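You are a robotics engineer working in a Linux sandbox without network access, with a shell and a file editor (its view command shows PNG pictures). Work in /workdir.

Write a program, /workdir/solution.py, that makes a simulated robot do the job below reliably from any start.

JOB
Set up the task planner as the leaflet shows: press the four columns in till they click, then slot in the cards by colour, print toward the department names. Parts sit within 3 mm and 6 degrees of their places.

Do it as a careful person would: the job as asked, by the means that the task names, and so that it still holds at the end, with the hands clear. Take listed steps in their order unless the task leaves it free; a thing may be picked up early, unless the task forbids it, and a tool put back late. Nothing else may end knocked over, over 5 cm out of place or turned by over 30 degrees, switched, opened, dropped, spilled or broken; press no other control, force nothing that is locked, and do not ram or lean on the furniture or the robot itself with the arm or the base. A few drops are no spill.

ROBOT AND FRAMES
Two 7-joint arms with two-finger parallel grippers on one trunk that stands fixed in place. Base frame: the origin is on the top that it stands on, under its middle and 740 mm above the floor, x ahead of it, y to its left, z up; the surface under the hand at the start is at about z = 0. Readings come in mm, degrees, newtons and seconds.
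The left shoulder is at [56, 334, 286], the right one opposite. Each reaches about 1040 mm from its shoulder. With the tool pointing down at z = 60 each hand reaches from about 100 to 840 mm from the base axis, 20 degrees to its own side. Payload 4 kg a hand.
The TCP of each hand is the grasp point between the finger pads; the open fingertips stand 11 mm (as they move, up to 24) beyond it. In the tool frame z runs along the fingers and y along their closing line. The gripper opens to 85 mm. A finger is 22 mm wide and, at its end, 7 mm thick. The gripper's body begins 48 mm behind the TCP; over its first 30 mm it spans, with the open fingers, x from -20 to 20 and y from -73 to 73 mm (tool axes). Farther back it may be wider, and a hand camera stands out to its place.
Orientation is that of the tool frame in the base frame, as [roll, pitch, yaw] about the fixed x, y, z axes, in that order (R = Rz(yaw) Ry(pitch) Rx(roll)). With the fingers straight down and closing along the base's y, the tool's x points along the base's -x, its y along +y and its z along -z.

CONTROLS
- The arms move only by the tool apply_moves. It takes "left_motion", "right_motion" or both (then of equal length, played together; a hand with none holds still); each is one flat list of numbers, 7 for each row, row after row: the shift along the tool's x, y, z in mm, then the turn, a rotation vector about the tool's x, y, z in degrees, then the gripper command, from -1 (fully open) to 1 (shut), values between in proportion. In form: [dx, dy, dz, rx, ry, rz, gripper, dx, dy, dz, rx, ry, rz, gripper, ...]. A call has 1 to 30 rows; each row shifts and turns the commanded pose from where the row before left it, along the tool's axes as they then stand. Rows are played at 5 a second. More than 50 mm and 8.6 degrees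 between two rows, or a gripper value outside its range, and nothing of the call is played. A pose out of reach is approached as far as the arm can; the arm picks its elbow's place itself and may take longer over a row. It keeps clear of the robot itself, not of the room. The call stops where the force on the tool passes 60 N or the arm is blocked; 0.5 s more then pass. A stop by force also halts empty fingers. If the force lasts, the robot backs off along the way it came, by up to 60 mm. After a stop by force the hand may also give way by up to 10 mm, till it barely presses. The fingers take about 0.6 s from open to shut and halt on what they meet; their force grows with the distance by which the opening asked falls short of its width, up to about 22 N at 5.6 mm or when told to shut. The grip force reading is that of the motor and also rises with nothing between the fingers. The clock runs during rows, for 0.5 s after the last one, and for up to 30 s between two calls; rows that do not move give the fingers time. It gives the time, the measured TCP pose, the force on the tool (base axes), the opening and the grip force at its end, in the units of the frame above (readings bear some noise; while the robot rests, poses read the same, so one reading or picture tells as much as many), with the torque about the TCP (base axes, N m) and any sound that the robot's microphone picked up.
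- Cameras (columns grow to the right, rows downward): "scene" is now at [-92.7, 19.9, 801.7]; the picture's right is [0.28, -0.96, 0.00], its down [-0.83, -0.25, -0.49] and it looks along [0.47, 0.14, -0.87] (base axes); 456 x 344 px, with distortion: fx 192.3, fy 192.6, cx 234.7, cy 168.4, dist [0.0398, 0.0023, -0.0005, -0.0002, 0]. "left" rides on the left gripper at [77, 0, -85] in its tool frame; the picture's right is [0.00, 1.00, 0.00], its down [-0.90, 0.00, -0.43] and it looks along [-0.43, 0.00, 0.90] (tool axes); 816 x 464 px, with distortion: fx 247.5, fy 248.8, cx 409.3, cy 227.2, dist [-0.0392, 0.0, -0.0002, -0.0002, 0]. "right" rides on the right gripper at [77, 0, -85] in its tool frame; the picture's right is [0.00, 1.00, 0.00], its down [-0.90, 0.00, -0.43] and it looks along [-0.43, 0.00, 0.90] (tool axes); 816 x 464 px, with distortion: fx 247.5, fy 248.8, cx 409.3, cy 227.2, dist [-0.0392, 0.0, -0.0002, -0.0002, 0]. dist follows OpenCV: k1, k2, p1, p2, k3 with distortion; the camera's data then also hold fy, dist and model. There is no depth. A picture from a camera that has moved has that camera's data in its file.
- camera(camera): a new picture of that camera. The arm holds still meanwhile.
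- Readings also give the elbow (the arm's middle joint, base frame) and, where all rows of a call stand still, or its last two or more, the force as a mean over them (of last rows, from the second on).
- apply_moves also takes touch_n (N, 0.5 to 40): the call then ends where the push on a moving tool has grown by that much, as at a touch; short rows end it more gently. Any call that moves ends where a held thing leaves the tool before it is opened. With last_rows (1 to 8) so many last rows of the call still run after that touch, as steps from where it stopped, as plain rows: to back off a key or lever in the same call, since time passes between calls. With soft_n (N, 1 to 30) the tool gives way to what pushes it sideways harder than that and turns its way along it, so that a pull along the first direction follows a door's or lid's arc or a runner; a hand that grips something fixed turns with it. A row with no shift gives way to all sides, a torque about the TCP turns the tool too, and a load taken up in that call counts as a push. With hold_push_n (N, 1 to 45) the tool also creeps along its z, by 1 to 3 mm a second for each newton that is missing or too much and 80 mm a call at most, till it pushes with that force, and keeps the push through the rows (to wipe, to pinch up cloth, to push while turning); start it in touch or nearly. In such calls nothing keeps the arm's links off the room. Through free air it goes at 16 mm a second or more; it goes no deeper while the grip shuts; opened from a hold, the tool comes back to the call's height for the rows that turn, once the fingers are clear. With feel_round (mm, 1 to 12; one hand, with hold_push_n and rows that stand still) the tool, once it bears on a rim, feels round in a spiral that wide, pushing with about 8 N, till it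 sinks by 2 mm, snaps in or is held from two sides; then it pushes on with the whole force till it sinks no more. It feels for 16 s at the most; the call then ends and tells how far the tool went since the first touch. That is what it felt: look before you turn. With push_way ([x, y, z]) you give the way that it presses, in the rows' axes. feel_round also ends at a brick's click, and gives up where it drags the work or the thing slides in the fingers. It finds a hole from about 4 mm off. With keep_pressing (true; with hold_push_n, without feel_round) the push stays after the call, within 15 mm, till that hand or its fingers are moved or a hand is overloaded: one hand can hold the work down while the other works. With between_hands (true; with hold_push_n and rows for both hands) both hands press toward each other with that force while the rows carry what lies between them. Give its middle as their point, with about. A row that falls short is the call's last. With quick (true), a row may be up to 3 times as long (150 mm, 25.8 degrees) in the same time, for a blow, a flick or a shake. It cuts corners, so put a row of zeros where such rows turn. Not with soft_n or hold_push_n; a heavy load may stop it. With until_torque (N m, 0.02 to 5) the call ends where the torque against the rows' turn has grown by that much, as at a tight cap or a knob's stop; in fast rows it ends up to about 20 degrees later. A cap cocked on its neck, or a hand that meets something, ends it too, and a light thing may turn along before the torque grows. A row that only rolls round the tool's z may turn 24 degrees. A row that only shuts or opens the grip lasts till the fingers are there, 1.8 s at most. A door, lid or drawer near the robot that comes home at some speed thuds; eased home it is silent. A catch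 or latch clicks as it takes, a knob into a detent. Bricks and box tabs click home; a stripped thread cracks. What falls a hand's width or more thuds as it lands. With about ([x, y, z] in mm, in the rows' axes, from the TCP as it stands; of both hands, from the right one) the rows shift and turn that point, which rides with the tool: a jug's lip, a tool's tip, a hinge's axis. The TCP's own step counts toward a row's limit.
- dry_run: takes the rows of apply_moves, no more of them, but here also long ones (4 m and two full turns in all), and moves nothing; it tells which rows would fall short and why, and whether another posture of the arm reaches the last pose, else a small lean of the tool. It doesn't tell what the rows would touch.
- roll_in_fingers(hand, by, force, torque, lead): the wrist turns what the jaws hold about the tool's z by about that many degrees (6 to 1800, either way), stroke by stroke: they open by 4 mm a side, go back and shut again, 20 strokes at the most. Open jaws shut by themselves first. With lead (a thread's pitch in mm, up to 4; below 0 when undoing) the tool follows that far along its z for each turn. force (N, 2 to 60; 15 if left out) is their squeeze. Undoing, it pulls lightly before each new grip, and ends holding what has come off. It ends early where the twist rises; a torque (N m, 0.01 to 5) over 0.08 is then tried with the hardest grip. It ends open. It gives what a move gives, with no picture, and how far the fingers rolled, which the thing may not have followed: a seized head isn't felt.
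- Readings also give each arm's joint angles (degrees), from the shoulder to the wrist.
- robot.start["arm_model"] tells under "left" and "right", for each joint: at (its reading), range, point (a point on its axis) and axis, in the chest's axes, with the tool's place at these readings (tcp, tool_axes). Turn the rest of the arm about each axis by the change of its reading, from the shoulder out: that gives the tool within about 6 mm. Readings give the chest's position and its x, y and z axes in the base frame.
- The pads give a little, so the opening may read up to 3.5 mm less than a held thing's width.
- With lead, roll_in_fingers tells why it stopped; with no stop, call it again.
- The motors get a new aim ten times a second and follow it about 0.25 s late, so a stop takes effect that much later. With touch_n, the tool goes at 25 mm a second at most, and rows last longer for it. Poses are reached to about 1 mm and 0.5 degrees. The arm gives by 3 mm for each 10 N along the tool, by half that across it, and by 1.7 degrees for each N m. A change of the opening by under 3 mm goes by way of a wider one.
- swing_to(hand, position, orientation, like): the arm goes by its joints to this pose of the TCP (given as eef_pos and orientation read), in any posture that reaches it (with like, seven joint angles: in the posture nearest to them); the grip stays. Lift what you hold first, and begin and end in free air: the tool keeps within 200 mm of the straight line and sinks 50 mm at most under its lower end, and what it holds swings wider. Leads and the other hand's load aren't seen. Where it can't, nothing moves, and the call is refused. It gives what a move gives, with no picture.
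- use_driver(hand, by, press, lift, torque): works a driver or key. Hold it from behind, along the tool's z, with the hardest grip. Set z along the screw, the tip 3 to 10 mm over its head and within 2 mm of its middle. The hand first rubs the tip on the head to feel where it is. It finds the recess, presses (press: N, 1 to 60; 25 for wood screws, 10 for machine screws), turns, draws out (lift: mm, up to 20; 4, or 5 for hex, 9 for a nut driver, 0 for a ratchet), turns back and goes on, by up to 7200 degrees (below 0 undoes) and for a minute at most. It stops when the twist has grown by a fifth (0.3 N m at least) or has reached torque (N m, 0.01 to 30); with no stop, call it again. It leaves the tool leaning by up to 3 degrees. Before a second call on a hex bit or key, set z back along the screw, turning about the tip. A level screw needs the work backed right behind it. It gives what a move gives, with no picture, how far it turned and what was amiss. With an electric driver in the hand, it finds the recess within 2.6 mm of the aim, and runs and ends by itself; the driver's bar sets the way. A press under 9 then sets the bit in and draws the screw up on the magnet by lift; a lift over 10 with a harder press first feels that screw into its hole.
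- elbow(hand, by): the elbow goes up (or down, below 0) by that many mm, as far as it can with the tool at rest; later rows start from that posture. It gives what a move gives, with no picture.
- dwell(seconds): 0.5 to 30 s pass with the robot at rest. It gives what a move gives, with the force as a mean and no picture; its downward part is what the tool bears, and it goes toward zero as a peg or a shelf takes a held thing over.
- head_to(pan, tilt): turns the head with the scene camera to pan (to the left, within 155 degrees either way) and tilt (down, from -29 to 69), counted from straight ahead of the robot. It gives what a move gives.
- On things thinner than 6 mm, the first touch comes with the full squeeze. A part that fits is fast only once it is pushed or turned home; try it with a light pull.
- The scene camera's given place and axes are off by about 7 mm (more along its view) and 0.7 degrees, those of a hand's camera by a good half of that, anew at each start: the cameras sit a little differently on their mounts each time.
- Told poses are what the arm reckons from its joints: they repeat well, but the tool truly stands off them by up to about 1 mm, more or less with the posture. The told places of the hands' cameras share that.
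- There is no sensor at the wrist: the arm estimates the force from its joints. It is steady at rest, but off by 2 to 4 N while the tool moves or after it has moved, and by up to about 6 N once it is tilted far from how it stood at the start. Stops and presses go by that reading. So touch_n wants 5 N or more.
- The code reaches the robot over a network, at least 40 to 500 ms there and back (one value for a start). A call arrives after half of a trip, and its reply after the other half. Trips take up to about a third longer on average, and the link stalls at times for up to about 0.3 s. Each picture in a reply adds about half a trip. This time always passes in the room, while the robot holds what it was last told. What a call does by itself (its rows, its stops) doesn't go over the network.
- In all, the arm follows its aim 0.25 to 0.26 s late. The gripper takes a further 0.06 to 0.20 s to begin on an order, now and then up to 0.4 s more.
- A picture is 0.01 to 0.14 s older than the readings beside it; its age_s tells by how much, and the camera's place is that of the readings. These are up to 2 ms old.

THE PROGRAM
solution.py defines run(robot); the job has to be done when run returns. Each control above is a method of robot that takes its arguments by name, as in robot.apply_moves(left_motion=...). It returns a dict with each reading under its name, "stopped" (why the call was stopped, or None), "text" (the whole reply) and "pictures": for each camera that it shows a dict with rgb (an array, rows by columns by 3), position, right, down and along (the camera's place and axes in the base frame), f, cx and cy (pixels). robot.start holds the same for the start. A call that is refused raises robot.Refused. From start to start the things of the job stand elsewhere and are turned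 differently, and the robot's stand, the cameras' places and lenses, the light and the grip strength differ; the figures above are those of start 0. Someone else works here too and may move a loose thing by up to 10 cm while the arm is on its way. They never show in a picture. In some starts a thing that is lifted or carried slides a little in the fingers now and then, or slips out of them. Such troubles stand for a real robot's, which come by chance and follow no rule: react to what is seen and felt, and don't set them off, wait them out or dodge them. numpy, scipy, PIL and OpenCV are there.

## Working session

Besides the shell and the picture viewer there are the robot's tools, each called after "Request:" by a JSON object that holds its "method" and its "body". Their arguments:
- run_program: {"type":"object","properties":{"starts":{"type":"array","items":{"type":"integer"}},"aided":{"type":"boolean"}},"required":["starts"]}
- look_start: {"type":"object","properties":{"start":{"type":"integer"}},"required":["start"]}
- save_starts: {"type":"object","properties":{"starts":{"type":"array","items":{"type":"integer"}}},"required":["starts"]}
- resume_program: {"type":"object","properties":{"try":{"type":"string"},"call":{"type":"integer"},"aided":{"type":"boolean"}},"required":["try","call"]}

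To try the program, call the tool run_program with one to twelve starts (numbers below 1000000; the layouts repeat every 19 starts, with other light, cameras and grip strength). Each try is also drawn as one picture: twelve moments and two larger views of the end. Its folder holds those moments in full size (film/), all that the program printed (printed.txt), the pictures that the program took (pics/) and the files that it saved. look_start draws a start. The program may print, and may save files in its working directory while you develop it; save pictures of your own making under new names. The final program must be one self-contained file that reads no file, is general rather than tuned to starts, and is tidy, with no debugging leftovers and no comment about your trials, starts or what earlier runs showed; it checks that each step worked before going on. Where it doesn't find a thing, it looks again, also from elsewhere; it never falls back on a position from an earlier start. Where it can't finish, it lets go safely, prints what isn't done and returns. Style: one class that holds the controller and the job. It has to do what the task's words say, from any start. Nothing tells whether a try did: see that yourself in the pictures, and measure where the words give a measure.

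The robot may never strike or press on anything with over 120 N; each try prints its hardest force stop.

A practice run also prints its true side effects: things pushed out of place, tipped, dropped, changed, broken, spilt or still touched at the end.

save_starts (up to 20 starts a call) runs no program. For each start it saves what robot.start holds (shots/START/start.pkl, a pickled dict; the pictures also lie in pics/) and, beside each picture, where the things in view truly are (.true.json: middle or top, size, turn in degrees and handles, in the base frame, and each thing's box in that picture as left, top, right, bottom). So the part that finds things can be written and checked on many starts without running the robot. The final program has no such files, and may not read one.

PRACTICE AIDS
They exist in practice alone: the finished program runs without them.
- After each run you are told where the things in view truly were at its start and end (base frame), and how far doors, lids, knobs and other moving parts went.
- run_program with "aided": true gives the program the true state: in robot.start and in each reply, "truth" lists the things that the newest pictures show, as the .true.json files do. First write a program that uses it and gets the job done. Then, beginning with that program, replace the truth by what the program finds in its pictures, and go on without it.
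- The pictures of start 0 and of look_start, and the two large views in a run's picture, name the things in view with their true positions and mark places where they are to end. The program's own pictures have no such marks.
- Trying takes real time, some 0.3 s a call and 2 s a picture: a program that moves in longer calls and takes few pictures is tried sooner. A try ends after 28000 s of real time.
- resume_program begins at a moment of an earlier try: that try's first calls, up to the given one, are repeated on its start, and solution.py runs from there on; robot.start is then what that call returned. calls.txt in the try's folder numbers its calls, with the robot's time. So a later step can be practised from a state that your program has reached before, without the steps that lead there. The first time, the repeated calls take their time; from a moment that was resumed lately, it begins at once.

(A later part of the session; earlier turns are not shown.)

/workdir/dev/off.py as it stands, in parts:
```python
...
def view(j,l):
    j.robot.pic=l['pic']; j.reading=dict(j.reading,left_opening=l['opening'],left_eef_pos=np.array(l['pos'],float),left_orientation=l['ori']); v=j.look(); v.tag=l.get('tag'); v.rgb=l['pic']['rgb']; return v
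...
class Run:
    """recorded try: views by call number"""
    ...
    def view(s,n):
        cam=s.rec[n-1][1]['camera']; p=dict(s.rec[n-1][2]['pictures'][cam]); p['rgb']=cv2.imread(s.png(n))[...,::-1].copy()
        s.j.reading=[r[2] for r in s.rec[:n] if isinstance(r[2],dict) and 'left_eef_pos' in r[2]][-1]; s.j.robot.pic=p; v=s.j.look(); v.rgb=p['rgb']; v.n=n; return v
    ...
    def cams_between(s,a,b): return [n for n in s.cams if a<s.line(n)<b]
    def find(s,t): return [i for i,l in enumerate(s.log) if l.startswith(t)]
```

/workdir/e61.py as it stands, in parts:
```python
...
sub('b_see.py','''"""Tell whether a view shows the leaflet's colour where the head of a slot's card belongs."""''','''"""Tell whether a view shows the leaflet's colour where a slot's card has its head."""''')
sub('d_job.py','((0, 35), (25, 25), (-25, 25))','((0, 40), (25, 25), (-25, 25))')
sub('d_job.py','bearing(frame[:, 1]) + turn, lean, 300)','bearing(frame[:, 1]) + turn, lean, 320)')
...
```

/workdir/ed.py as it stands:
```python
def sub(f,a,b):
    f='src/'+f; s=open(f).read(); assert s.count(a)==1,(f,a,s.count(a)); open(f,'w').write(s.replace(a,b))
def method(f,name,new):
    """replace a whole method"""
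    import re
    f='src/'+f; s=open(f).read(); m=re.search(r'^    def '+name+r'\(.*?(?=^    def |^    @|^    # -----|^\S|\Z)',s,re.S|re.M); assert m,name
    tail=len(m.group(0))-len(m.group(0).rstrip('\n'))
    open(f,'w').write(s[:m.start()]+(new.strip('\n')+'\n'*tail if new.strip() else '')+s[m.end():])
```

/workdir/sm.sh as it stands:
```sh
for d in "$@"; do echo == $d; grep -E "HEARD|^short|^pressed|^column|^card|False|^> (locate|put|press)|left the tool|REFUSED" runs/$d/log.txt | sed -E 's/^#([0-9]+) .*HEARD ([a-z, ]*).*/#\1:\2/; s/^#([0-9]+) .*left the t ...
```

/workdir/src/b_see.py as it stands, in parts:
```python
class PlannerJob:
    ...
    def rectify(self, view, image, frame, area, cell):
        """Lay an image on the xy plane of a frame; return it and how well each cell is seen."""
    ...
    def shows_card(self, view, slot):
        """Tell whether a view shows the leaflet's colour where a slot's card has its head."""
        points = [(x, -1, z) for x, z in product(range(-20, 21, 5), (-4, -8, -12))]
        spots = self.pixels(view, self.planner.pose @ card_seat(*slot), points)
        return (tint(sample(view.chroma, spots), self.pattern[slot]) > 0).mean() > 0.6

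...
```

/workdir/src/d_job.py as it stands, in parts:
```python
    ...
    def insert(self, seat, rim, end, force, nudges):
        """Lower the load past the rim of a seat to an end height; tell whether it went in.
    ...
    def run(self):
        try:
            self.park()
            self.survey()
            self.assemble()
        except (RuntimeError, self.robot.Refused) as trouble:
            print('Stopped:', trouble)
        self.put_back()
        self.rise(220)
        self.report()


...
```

Request:
{"method": "run_program", "body": {"starts": [138,139,140,141,142]}}

```text
start 138: the program ran to its end; ended at 1031 s after 548 calls; force stops 0; side effects: none; picture: runs/028_start138/film.png
truly, at the start (base frame, mm): planner base middle [348.0, 168.0, 8.0], turned -96.0 degrees; red planner card middle [251.0, -118.0, 36.0], turned -84.0 degrees; yellow planner card middle [193.0, -194.0, 36.0], turned -84.0 degrees; blue planner card middle [310.0, -42.0, 36.0], turned -84.0 degrees; green planner card middle [225.0, -191.0, 36.0], turned -84.0 degrees; red planner card middle [179.0, -55.0, 36.0], turned -84.0 degrees; red planner card middle [284.0, -115.0, 36.0], turned -84.0 degrees; green planner card middle [324.0, -181.0, 36.0], turned -84.0 degrees; yellow planner card middle [212.0, -52.0, 36.0], turned -84.0 degrees; yellow planner card middle [258.0, -188.0, 36.0], turned -84.0 degrees; blue planner card middle [186.0, -125.0, 36.0], turned -84.0 degrees; green planner card middle [317.0, -112.0, 36.0], turned -84.0 degrees; green planner card middle [244.0, -48.0, 36.0], turned -84.0 degrees; blue planner card middle [291.0, -184.0, 36.0], turned -84.0 degrees; yellow planner card middle [219.0, -121.0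, 36.0], turned -84.0 degrees; red planner card middle [277.0, -45.0, 36.0], turned -84.0 degrees
truly, at the end (base frame, mm): planner base middle [348.0, 168.0, 8.0], turned -96.0 degrees; red planner card middle [306.0, 64.0, 44.0], turned -96.0 degrees; yellow planner card middle [359.0, 275.0, 58.0], turned -96.0 degrees; blue planner card middle [330.0, 278.0, 44.0], turned -96.0 degrees; green planner card middle [393.0, 54.0, 86.0], turned -96.0 degrees; red planner card middle [417.0, 268.0, 86.0], turned -96.0 degrees; red planner card middle [380.0, 201.0, 72.0], turned -96.0 degrees; green planner card middle [372.0, 129.0, 72.0], turned -96.0 degrees; yellow planner card middle [364.0, 57.0, 72.0], turned -96.0 degrees; yellow planner card middle [314.0, 135.0, 44.0], turned -96.0 degrees; blue planner card middle [351.0, 203.0, 58.0], turned -96.0 degrees; green planner card middle [342.0, 132.0, 58.0], turned -96.0 degrees; green planner card middle [335.0, 60.0, 58.0], turned -96.0 degrees; blue planner card middle [401.0, 126.0, 86.0], turned -96.0 degrees; yellow planner card middle [408.0, 198.0, 86.0], turned -96.0 degrees; red planner card middle [387.0, 273.0, 72.0], turned -96.0 degrees
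The planner is set up.
real 931 cpu 52 MB 289 sim 1030.6 calls 548 {'snap': 6, 'pop': 2, 'short': 19, 'locate_': 1, 'press_at': 6, 'REFUSED': 1}

start 139: the program ran to its end; ended at 1175 s after 546 calls; force stops 0; side effects: none; picture: runs/028_start139/film.png
truly, at the start (base frame, mm): planner base middle [393.0, 106.0, 8.0], turned 89.0 degrees; red planner card middle [289.0, -188.0, 36.0], turned -89.0 degrees; yellow planner card middle [224.0, -260.0, 36.0], turned -89.0 degrees; blue planner card middle [353.0, -117.0, 36.0], turned -89.0 degrees; green planner card middle [257.0, -259.0, 36.0], turned -89.0 degrees; red planner card middle [221.0, -120.0, 36.0], turned -89.0 degrees; red planner card middle [322.0, -187.0, 36.0], turned -89.0 degrees; green planner card middle [356.0, -256.0, 36.0], turned -89.0 degrees; yellow planner card middle [254.0, -119.0, 36.0], turned -89.0 degrees; yellow planner card middle [290.0, -258.0, 36.0], turned -89.0 degrees; blue planner card middle [223.0, -190.0, 36.0], turned -89.0 degrees; green planner card middle [355.0, -186.0, 36.0], turned -89.0 degrees; green planner card middle [287.0, -118.0, 36.0], turned -89.0 degrees; blue planner card middle [323.0, -257.0, 36.0], turned -89.0 degrees; yellow planner card middle [256.0, -189.0, 36.0], turned -89.0 degrees; red planner card middle [320.0, -117.0, 36.0], turned -89.0 degrees
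truly, at the end (base frame, mm): planner base middle [393.0, 106.0, 8.0], turned 89.0 degrees; red planner card middle [364.0, -2.0, 72.0], turned 89.0 degrees; yellow planner card middle [336.0, 70.0, 86.0], turned 89.0 degrees; blue planner card middle [394.0, 69.0, 58.0], turned 89.0 degrees; green planner card middle [394.0, 142.0, 58.0], turned 89.0 degrees; red planner card middle [335.0, -2.0, 86.0], turned 90.0 degrees; red planner card middle [365.0, 70.0, 72.0], turned 90.0 degrees; green planner card middle [365.0, 142.0, 72.0], turned 89.0 degrees; yellow planner card middle [423.0, 141.0, 44.0], turned 89.0 degrees; yellow planner card middle [393.0, -3.0, 58.0], turned 89.0 degrees; blue planner card middle [336.0, 142.0, 86.0], turned 89.0 degrees; green planner card middle [337.0, 214.0, 86.0], turned 89.0 degrees; green planner card middle [395.0, 214.0, 58.0], turned 90.0 degrees; blue planner card middle [422.0, -3.0, 44.0], turned 89.0 degrees; yellow planner card middle [366.0, 214.0, 72.0], turned 89.0 degrees; red planner card middle [425.0, 213.0, 44.0], turned 89.0 degrees
The planner is set up.
real 1012 cpu 52 MB 288 sim 1174.8 calls 546 {'snap': 6, 'pop': 2, 'short': 20, 'locate_': 1, 'press_at': 6}

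start 140: the program ran to its end; ended at 1130 s after 548 calls; force stops 0; side effects: none; picture: runs/028_start140/film.png
truly, at the start (base frame, mm): planner base middle [315.0, 138.0, 8.0], turned 14.0 degrees; red planner card middle [302.0, -193.0, 36.0], turned -91.0 degrees; yellow planner card middle [235.0, -262.0, 36.0], turned -91.0 degrees; blue planner card middle [369.0, -124.0, 36.0], turned -91.0 degrees; green planner card middle [268.0, -262.0, 36.0], turned -91.0 degrees; red planner card middle [237.0, -122.0, 36.0], turned -91.0 degrees; red planner card middle [335.0, -193.0, 36.0], turned -91.0 degrees; green planner card middle [367.0, -264.0, 36.0], turned -91.0 degrees; yellow planner card middle [270.0, -122.0, 36.0], turned -91.0 degrees; yellow planner card middle [301.0, -263.0, 36.0], turned -91.0 degrees; blue planner card middle [236.0, -192.0, 36.0], turned -91.0 degrees; green planner card middle [368.0, -194.0, 36.0], turned -91.0 degrees; green planner card middle [303.0, -123.0, 36.0], turned -91.0 degrees; blue planner card middle [334.0, -263.0, 36.0], turned -91.0 degrees; yellow planner card middle [269.0, -192.0, 36.0], turned -91.0 degrees; red planner card middle [336.0, -123.0, 36.0], turned -91.0 degrees
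truly, at the end (base frame, mm): planner base middle [315.0, 138.0, 8.0], turned 14.0 degrees; red planner card middle [197.0, 167.0, 86.0], turned 14.0 degrees; yellow planner card middle [413.0, 191.0, 72.0], turned 14.0 degrees; blue planner card middle [336.0, 202.0, 86.0], turned 15.0 degrees; green planner card middle [351.0, 145.0, 58.0], turned 14.0 degrees; red planner card middle [204.0, 138.0, 72.0], turned 14.0 degrees; red planner card middle [274.0, 156.0, 72.0], turned 14.0 degrees; green planner card middle [344.0, 174.0, 72.0], turned 14.0 degrees; yellow planner card middle [358.0, 118.0, 44.0], turned 14.0 degrees; yellow planner card middle [267.0, 184.0, 86.0], turned 14.0 degrees; blue planner card middle [218.0, 82.0, 44.0], turned 14.0 degrees; green planner card middle [406.0, 220.0, 86.0], turned 14.0 degrees; green planner card middle [421.0, 163.0, 58.0], turned 15.0 degrees; blue planner card middle [281.0, 128.0, 58.0], turned 14.0 degrees; yellow planner card middle [211.0, 111.0, 58.0], turned 14.0 degrees; red planner card middle [427.0, 135.0, 44.0], turned 14.0 degrees
The planner is set up.
real 985 cpu 47 MB 288 sim 1130.0 calls 548 {'snap': 6, 'pop': 2, 'left the tool': 1, 'pick False': 1, 'short': 19, 'locate_': 1, 'press_at': 6}

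start 141: the program ran to its end; ended at 1160 s after 544 calls; force stops 0; side effects: none; picture: runs/028_start141/film.png
truly, at the start (base frame, mm): planner base middle [292.0, 123.0, 8.0], turned 108.0 degrees; red planner card middle [308.0, -167.0, 36.0], turned -88.0 degrees; yellow planner card middle [244.0, -239.0, 36.0], turned -88.0 degrees; blue planner card middle [372.0, -95.0, 36.0], turned -88.0 degrees; green planner card middle [277.0, -238.0, 36.0], turned -88.0 degrees; red planner card middle [240.0, -99.0, 36.0], turned -88.0 degrees; red planner card middle [341.0, -166.0, 36.0], turned -88.0 degrees; green planner card middle [376.0, -235.0, 36.0], turned -88.0 degrees; yellow planner card middle [273.0, -98.0, 36.0], turned -88.0 degrees; yellow planner card middle [310.0, -237.0, 36.0], turned -88.0 degrees; blue planner card middle [242.0, -169.0, 36.0], turned -88.0 degrees; green planner card middle [374.0, -165.0, 36.0], turned -88.0 degrees; green planner card middle [306.0, -97.0, 36.0], turned -88.0 degrees; blue planner card middle [343.0, -236.0, 36.0], turned -88.0 degrees; yellow planner card middle [275.0, -168.0, 36.0], turned -88.0 degrees; red planner card middle [339.0, -96.0, 36.0], turned -88.0 degrees
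truly, at the end (base frame, mm): planner base middle [292.0, 123.0, 8.0], turned 108.0 degrees; red planner card middle [277.0, 80.0, 72.0], turned 108.0 degrees; yellow planner card middle [310.0, 167.0, 44.0], turned 108.0 degrees; blue planner card middle [227.0, 140.0, 86.0], turned 108.0 degrees; green planner card middle [281.0, 158.0, 58.0], turned 108.0 degrees; red planner card middle [287.0, 235.0, 44.0], turned 108.0 degrees; red planner card middle [298.0, 12.0, 72.0], turned 108.0 degrees; green planner card middle [260.0, 225.0, 58.0], turned 108.0 degrees; yellow planner card middle [249.0, 71.0, 86.0], turned 108.0 degrees; yellow planner card middle [326.0, 21.0, 58.0], turned 108.0 degrees; blue planner card middle [304.0, 89.0, 58.0], turned 108.0 degrees; green planner card middle [205.0, 208.0, 86.0], turned 108.0 degrees; green planner card middle [255.0, 149.0, 72.0], turned 108.0 degrees; blue planner card middle [354.0, 30.0, 44.0], turned 108.0 degrees; yellow planner card middle [232.0, 217.0, 72.0], turned 108.0 degrees; red planner card middle [271.0, 2.0, 86.0], turned 108.0 degrees
The planner is set up.
real 1027 cpu 57 MB 289 sim 1159.8 calls 544 {'snap': 5, 'pop': 1, 'short': 19, 'locate_': 1, 'press_at': 5}

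start 142: the program ran to its end; ended at 1138 s after 539 calls; force stops 0; side effects: none; picture: runs/028_start142/film.png
truly, at the start (base frame, mm): planner base middle [288.0, 133.0, 8.0], turned 85.0 degrees; red planner card middle [298.0, -167.0, 36.0], turned -88.0 degrees; yellow planner card middle [235.0, -239.0, 36.0], turned -88.0 degrees; blue planner card middle [361.0, -94.0, 36.0], turned -88.0 degrees; green planner card middle [268.0, -238.0, 36.0], turned -88.0 degrees; red planner card middle [229.0, -100.0, 36.0], turned -88.0 degrees; red planner card middle [331.0, -165.0, 36.0], turned -88.0 degrees; green planner card middle [367.0, -234.0, 36.0], turned -88.0 degrees; yellow planner card middle [262.0, -98.0, 36.0], turned -88.0 degrees; yellow planner card middle [301.0, -237.0, 36.0], turned -88.0 degrees; blue planner card middle [232.0, -169.0, 36.0], turned -88.0 degrees; green planner card middle [364.0, -164.0, 36.0], turned -88.0 degrees; green planner card middle [295.0, -97.0, 36.0], turned -88.0 degrees; blue planner card middle [334.0, -235.0, 36.0], turned -88.0 degrees; yellow planner card middle [265.0, -168.0, 36.0], turned -88.0 degrees; red planner card middle [328.0, -95.0, 36.0], turned -88.0 degrees
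truly, at the end (base frame, mm): planner base middle [288.0, 132.0, 8.0], turned 85.0 degrees; red planner card middle [257.0, 99.0, 72.0], turned 85.0 degrees; yellow planner card middle [229.0, 102.0, 86.0], turned 85.0 degrees; blue planner card middle [235.0, 173.0, 86.0], turned 85.0 degrees; green planner card middle [241.0, 245.0, 86.0], turned 85.0 degrees; red planner card middle [250.0, 28.0, 72.0], turned 85.0 degrees; red planner card middle [328.0, 237.0, 44.0], turned 85.0 degrees; green planner card middle [293.0, 168.0, 58.0], turned 84.0 degrees; yellow planner card middle [321.0, 165.0, 44.0], turned 85.0 degrees; yellow planner card middle [280.0, 25.0, 58.0], turned 85.0 degrees; blue planner card middle [285.0, 96.0, 58.0], turned 85.0 degrees; green planner card middle [263.0, 171.0, 72.0], turned 85.0 degrees; green planner card middle [299.0, 240.0, 58.0], turned 85.0 degrees; blue planner card middle [309.0, 22.0, 44.0], turned 84.0 degrees; yellow planner card middle [270.0, 242.0, 72.0], turned 85.0 degrees; red planner card middle [221.0, 30.0, 86.0], turned 85.0 degrees
The planner is set up.
real 947 cpu 54 MB 288 sim 1137.7 calls 539 {'snap': 6, 'pop': 2, 'short': 19, 'locate_': 1, 'press_at': 6}
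```

```bash
cd /workdir && cat runs/028_start138/printed.txt; tail -3 runs/028_start138/calls.txt; ls runs/028_start138/film; for s in 138 139 140 141 142; do grep -c "shows_card.*True" runs/028_start$s/log.txt; grep -c "shows_card.*False" runs/028_start$s/log.txt; done; sh sm.sh 028_start138 028_start139 028_start140 028_start141 028_start142; python3 - <<'EOF'
import glob,os,cv2,numpy as np
ims=[]
for d in sorted(glob.glob('/workdir/runs/028_*')):
    f=sorted(glob.glob(d+'/pics/*left.png'),key=lambda f:int(os.path.basename(f).split('_')[0]))[-1]
    im=cv2.imread(f)[90:400,230:590]; im=cv2.resize(im,None,fx=1.6,fy=1.6,interpolation=cv2.INTER_CUBIC); cv2.putText(im,d[-3:],(5,30),0,1,(0,0,255),2); ims.append(im)
ims+=[ims[0]*0]*(-len(ims)%3)
cv2.imwrite('/workdir/o.png',np.vstack([np.hstack(ims[i:i+3]) for i in range(0,len(ims),3)]))
EOF
```

```text
The planner is set up.
real 931 cpu 52 MB 289 sim 1030.6 calls 548 {'snap': 6, 'pop': 2, 'short': 19, 'locate_': 1, 'press_at': 6, 'REFUSED': 1}
545 1029.4 s apply_moves
546 1029.5 s camera
547 1030.6 s apply_moves
00_0s.png
01_40s.png
02_89s.png
03_116s.png
04_171s.png
05_243s.png
06_341s.png
07_480s.png
08_657s.png
09_770s.png
10_901s.png
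11_1031s.png
15
0
15
0
15
0
15
0
15
0
== 028_start138
locate_cards | column 2 t-35. R #75:snap s-0.7 | column 3 t25. #99:snap s0.7 | column 1 #122:snap s-0.5 #123:pop press_at #132:snap p-0.9T | column  #153:snap s-0.2 #154:pop press_at #163:snap p-2.1T press_at p-1.3T press_at p-1.5T press_at p-1.7T press_at p-1.2T | c03 s18.0 p-0.6T | c13 s18.0 p-0.8T | c23 s17.4 p-1.1T | c33 s18.0 p-1.4T | c02 s17.7 p-0.5T | c12 s18.3 p-0.9T | c22 s17.3 p-0.9T | c32 s18.7 p-0.5T | c01 s18.1 p-0.8T | c11 s18.0 p-0.7T | c21 s18.2 p-1.0T | c31 s17.8 p-1.0T | c0 s17.6 p-1.0T | c2 s18.2 p-0.9T | c3 s18.0 p-0.9T put_back 
== 028_start139
locate_cards find_columns False [256.6 515.2 4.4 1.9 5.1 117.7] [267.3 361.1 5.3 -0.1 -0. -85.1] [411.4 373.4 5.9 0.2 0.1 -85.1] | column 1 t10. #75:snap s-0.1 | column  #97:snap s-0.7 #98:pop press_at #107:snap p-1.5T | column 2 s2.0 #133:snap s-0.5 #134:pop press_at #143:snap p-1.5T | column 3 #163:snap s-0.5 press_at p-1.3T press_at p-1.0T press_at p-1.0T press_at p-0.6T | c03 s17.6 p-0.2T | c13 s18.0 p-0.6T | c23 s17.5 p-0.7T | c33 s17.6 p-1.1T | c02 s17.8 p-0.6T | c12 s17.8 p-0.5T | c22 s18.1 p-0.8T | c32 s18.1 p-1.2T | c01 s18.5 p-0.1T | c11 s17.7 p-0.1T | c21 s16.9 p-0.7T | c31 s18.2 p-0.5T | c0 s17.9 p-0.6T | c2 s18.0 p-0.7T | c3 s18.6 p-0.4T put_back 
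== 028_start140
locate_cards | column 2 t5. #70:snap s0.1 | column 3 #92:snap s0.3 #93:pop press_at #102:snap p-1.1T | column 1 #123:snap s0.1 #124:pop press_at #133:snap p-0.6T | column  t5. #154:snap s-0.5 press_at p-0.5T press_at p-0.4T press_at p-0.5T press_at p-0.3T | c03 t10. s17.9 p-0.2T | c13 s17.5 p0.1T | c23 s18.2 p-0.6T | c33 s17.6 p0.0T | c02 s18.6 p-0.1T | c12 s17.9 p0.0T | c22 s18.1 p-0.2T | c32 s19.1 p-0.3T | c01 #380:LOST pick False s17.9 p0.1T | c11 s18.1 p0.0T | c21 s18.0 p0.2T | c31 s18.0 p0.3T | c0 s18.0 p-0.1T | c2 s18.5 p-0.3T | c3 s18.0 p-0.4T put_back 
== 028_start141
locate_cards | column 3 t25. #70:snap s0.1 | column 2 #91:snap s0.6 #92:pop press_at #101:snap p-1.5T | column 1 t10. #122:snap s0.3 | column  #143:snap s-1.2 press_at p-1.3T press_at p-1.0T press_at p-1.2T press_at p-1.5T | c03 s18.2 p-1.3T | c13 s18.4 p-0.7T | c23 s18.2 p-0.3T | c33 t10. s17.1 p-1.2T | c02 s18.0 p-0.4T | c12 s17.4 p-0.6T | c22 s18.1 p-0.3T | c32 t10. s17.0 p-0.7T | c01 s18.4 p-0.1T | c11 s17.8 p-1.0T | c21 s17.8 p-0.7T | c31 t-5. s18.2 p-0.7T | c0 s17.5 p-0.6T | c2 s17.5 p-0.7T | c3 t-5. s17.9 p-1.0T put_back 
== 028_start142
locate_cards | column  t20. #70:snap s0.0 | column 1 #93:snap s0.1 #94:pop press_at #103:snap p-2.4T | column 2 t5. #125:snap s-0.4 | column 3 t10. #147:snap s-0.1 #148:pop press_at #157:snap p-1.7T press_at p-1.4T press_at p-1.6T press_at p-1.5T press_at p-1.3T | c03 s17.9 p-1.1T | c13 s18.1 p-1.4T | c23 s17.1 p-1.6T | c33 t-5. s18.2 p-1.5T | c02 s18.1 p-1.1T | c12 s18.0 p-1.4T | c22 s18.1 p-1.2T | c32 t-5. s18.3 p-1.5T | c01 s18.4 p-1.2T | c11 s17.8 p-1.3T | c21 s18.0 p-1.3T | c31 s18.7 p-1.3T | c0 s18.4 p-1.0T | c2 s18.1 p-1.0T | c3 s17.2 p-1.5T put_back 
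```

View /workdir/o.png

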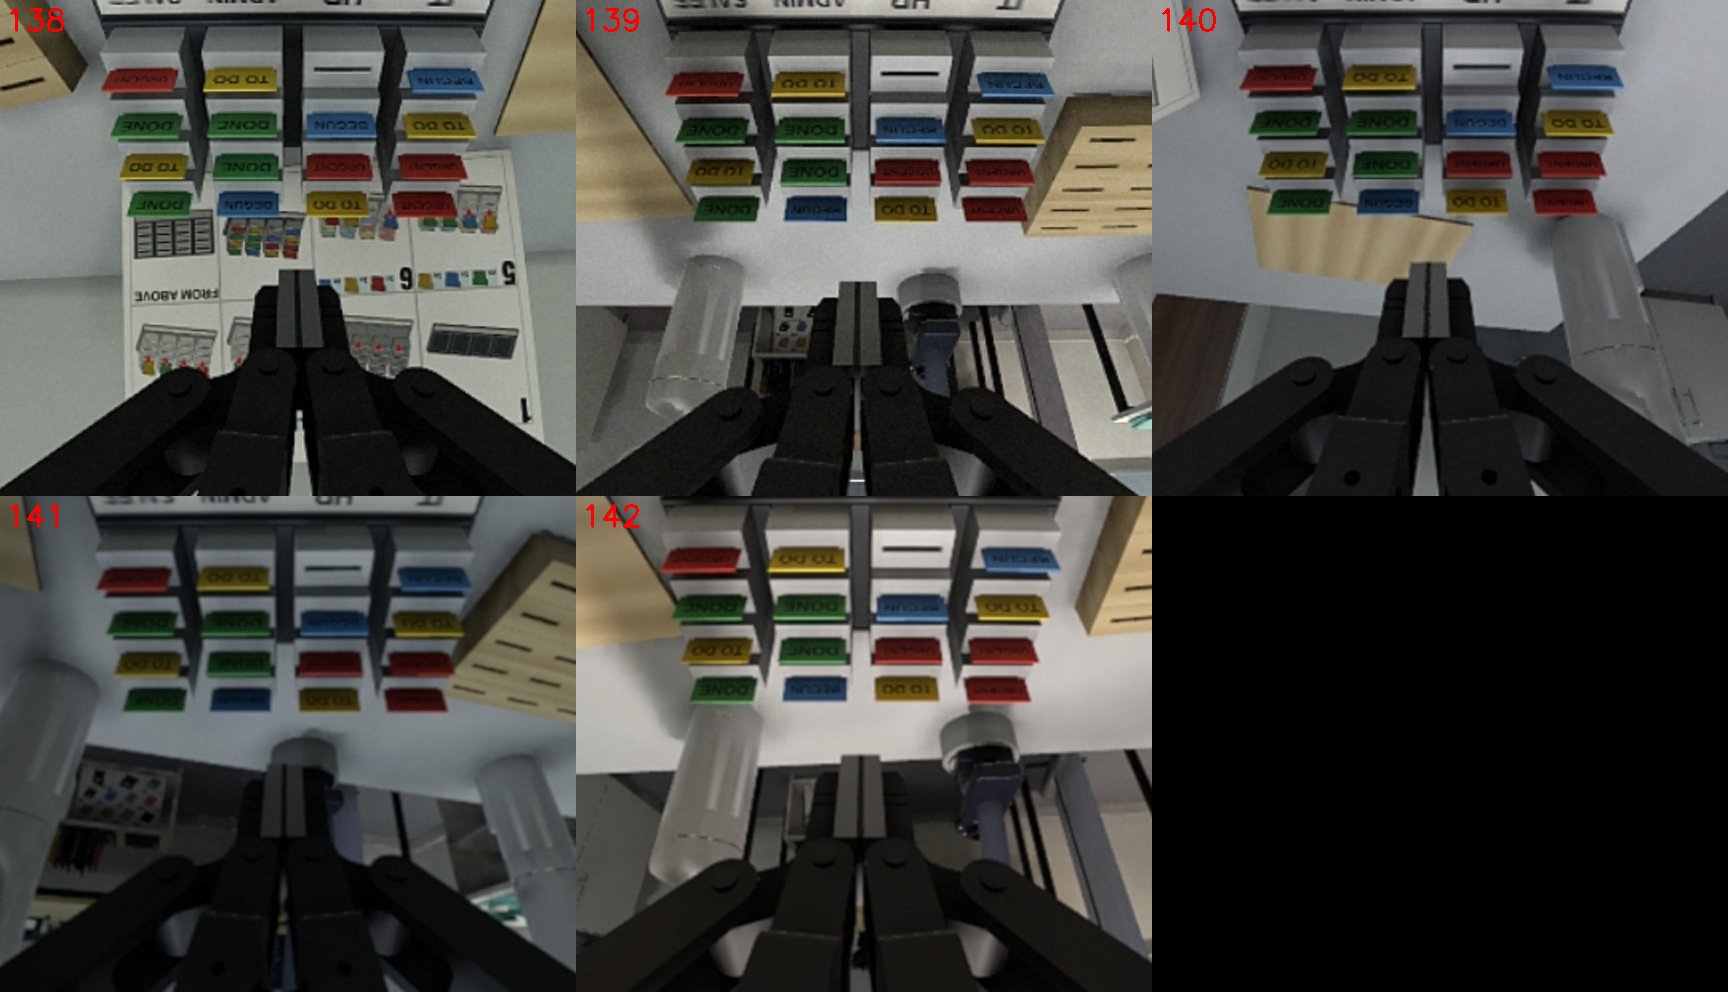

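View /workdir/runs/028_start140/film.png

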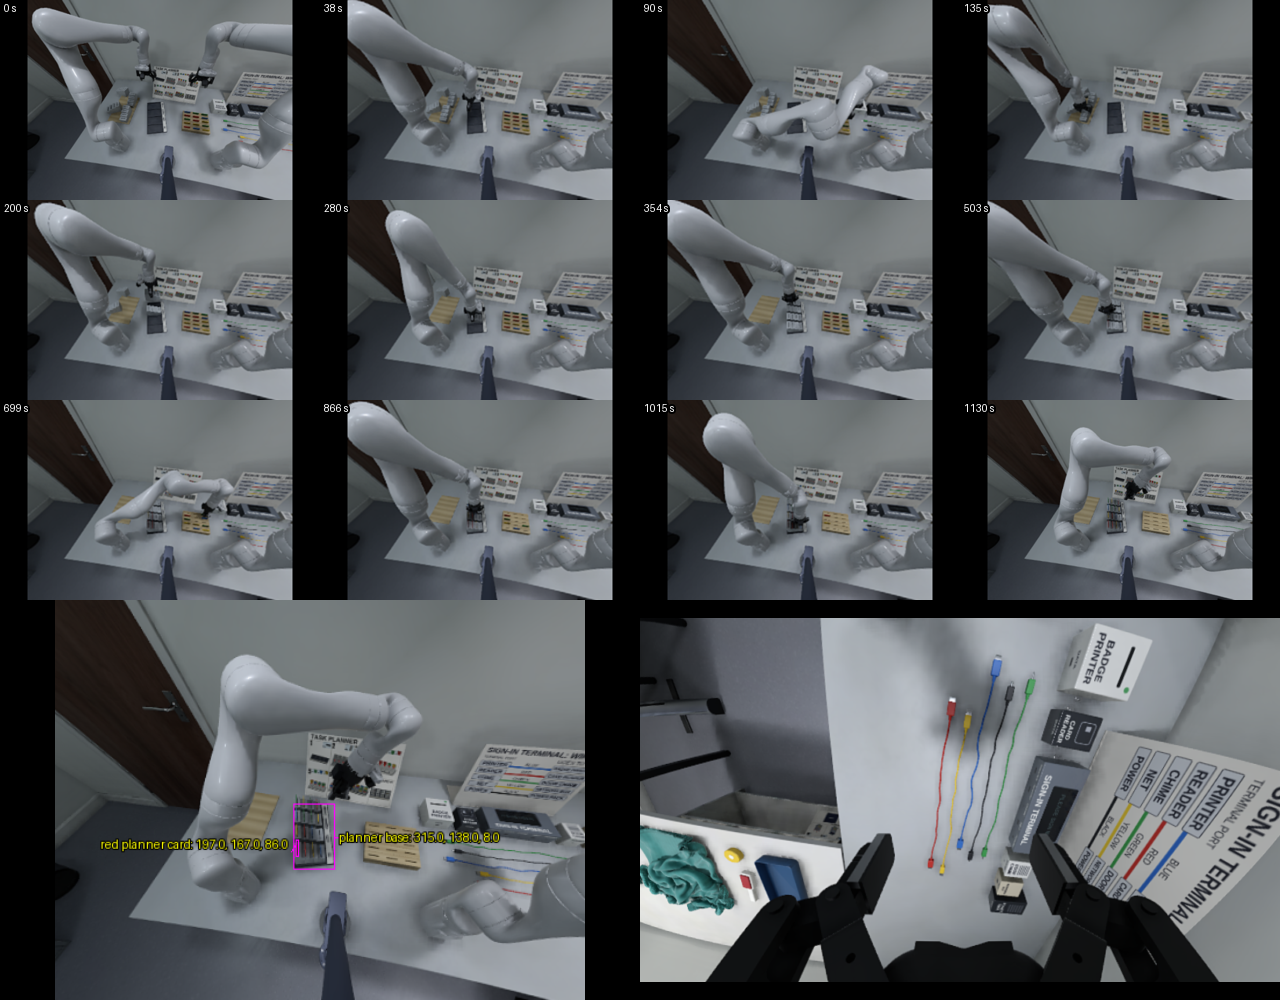

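```bash
cd /workdir && cat > t61.py <<'EOF'
import sys; sys.path.insert(0,'dev')
from off import *
r=Run('028_start138')
i=r.find('< read_leaflet')[0]
n=r.cams_between(0,i)[-1]
v=r.view(n); j=r.j
src=cv2.initUndistortRectifyMap(v.lens,np.array(j.robot.pic['dist']),None,v.lens,(816,464),cv2.CV_32FC2)[0]
rgb=cv2.remap(v.rgb,src,None,cv2.INTER_CUBIC)
flat,_=j.rectify(v,rgb,j.leaflet.pose,(-215,215,20,310),0.28)
cv2.imwrite('o.png',(255*(flat[::-1,:,::-1]/255.)**.7).astype(np.uint8))
print(r.log[i])
EOF
python3 t61.py
```

```text
< read_leaflet rybg rrgy ybgg b-yr
```

View /workdir/o.png

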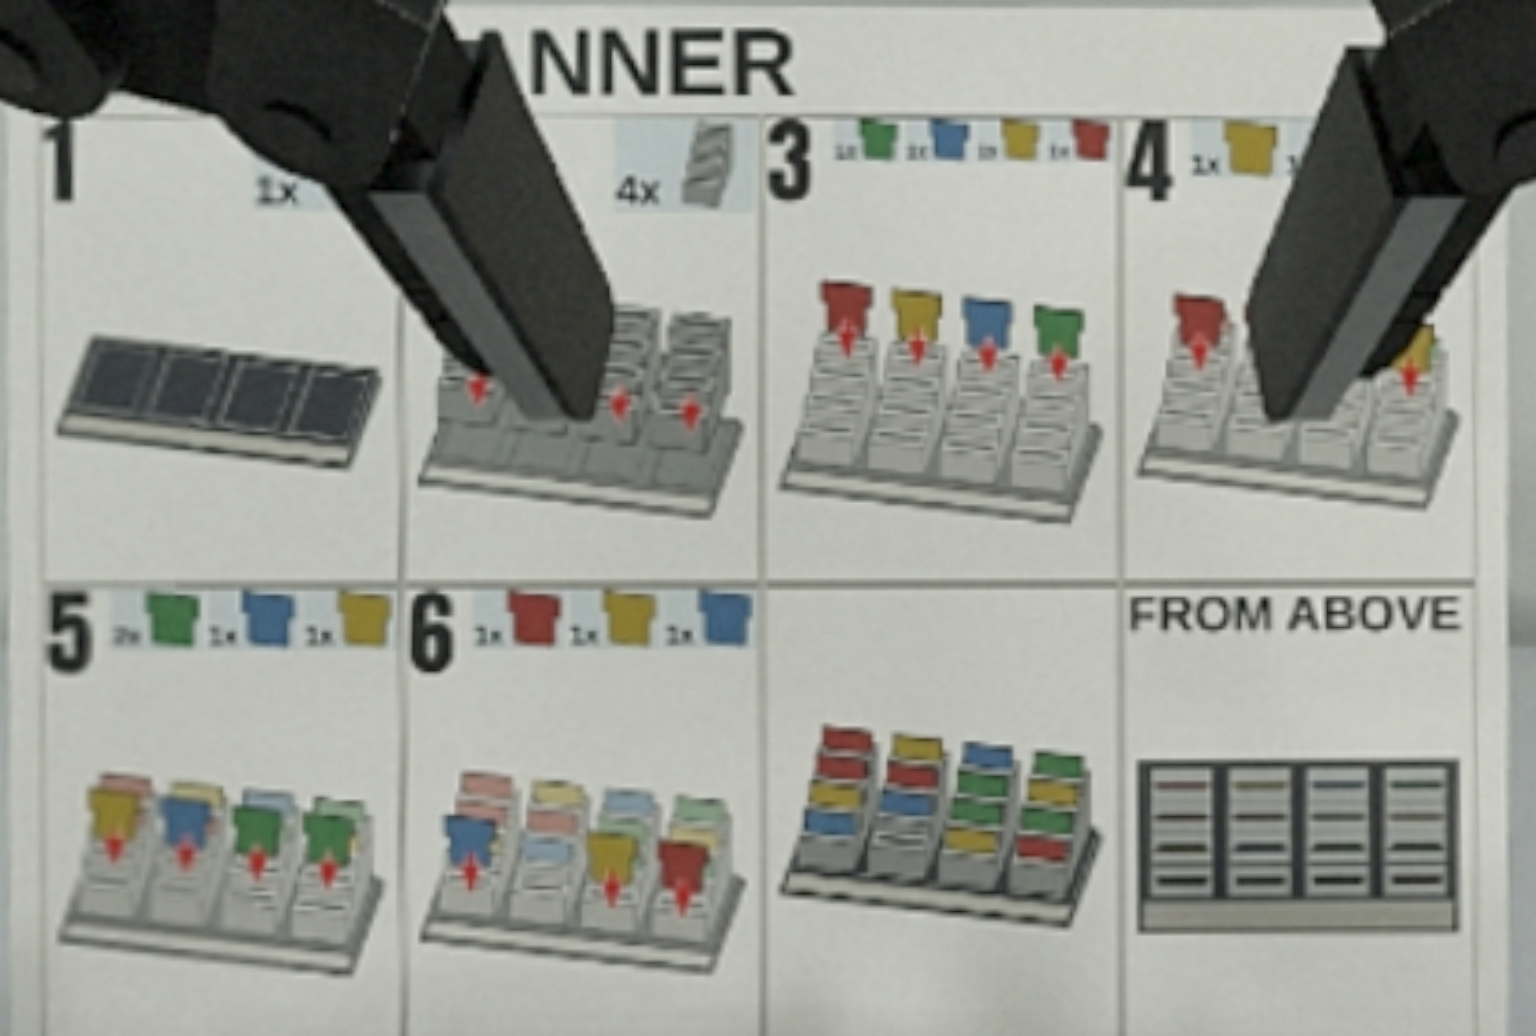

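```bash
cd /workdir && cat > e62.py <<'EOF'
from ed import *
sub('d_job.py',"""        except (RuntimeError, self.robot.Refused) as trouble:
""","""        except Exception as trouble:  # whatever it is, the hand still has to let go safely
""")
EOF
python3 e62.py && rm -rf src_v19 && cp -r src src_v19 && cat src/[a-y]_*.py > solution.py && python3 -m pyflakes solution.py; wc -l solution.py; awk 'length>100' solution.py; grep -nE "open\(|pickle|truth|imwrite|print\(" solution.py; grep -n "#" solution.py | grep -v -- "-----"; tail -22 solution.py; md5sum solution.py
```

```text
1347 solution.py
280:def profile_print(side):
459:    def find_print(self, views, frames, patches, reach, cell):
538:            _, frame = self.find_print(views, frames, BASE_PRINT, (600, 600), 6)
540:        score, frame = self.find_print(views, [frame @ pose(turn=(0, 0, yaw)) for yaw in turns],
580:            score, frame = self.find_print(views, [stand @ sheet for stand in stands],
747:            score, frame = self.find_print(outlines, [pose((x, y, 59), (0, 0, yaw))],
748:                                           profile_print(side), (360, 360), 4)
1332:        print('Not done: ' + '; '.join(faults) if faults else 'The planner is set up.')
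1340:            print('Stopped:', trouble)
43:# What the flat things look like, as patches (x0, x1, y0, y1, brightness) painted in turn.
54:# Where the leaflet's picture of the finished planner shows the card of each pocket and row.
58:# Each colour in the plane of log(red / green), log(blue / green): its least strength, its hue,
59:# and the inward normals of the borders that part it from the other colours.
66:# Shifts along the base's x and y at which a part is offered in turn till it goes in.
470:            mosaic[::2, ::2] += 10  # a fine grain, so that blank areas match nothing
839:                if "row's line" in self.reading['text']:  # the robot's aim has stayed on the way
1116:        if self.load and self.load.colour == 'grey':  # a column would block the camera's view
1287:                if not self.load and self.press_at(seat, 6):  # it has dropped in by itself
1339:        except Exception as trouble:  # whatever it is, the hand still has to let go safely
            faults.append('not every column was heard to click')
        if self.slotted:
            faults += [f'no card home in column {pocket + 1}, row {row + 1}'
                       for pocket, row in self.open_slots() + sorted(self.not_home)]
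        else:
            faults.append('no cards slotted in')
        print('Not done: ' + '; '.join(faults) if faults else 'The planner is set up.')

    def run(self):
        try:
            self.park()
            self.survey()
            self.assemble()
        except Exception as trouble:  # whatever it is, the hand still has to let go safely
            print('Stopped:', trouble)
        self.put_back()
        self.rise(220)
        self.report()


def run(robot):
    PlannerJob(robot).run()
63163c1226e1849b2af3caab7f976f7e  solution.py
python3.13: No module named pyflakes
```

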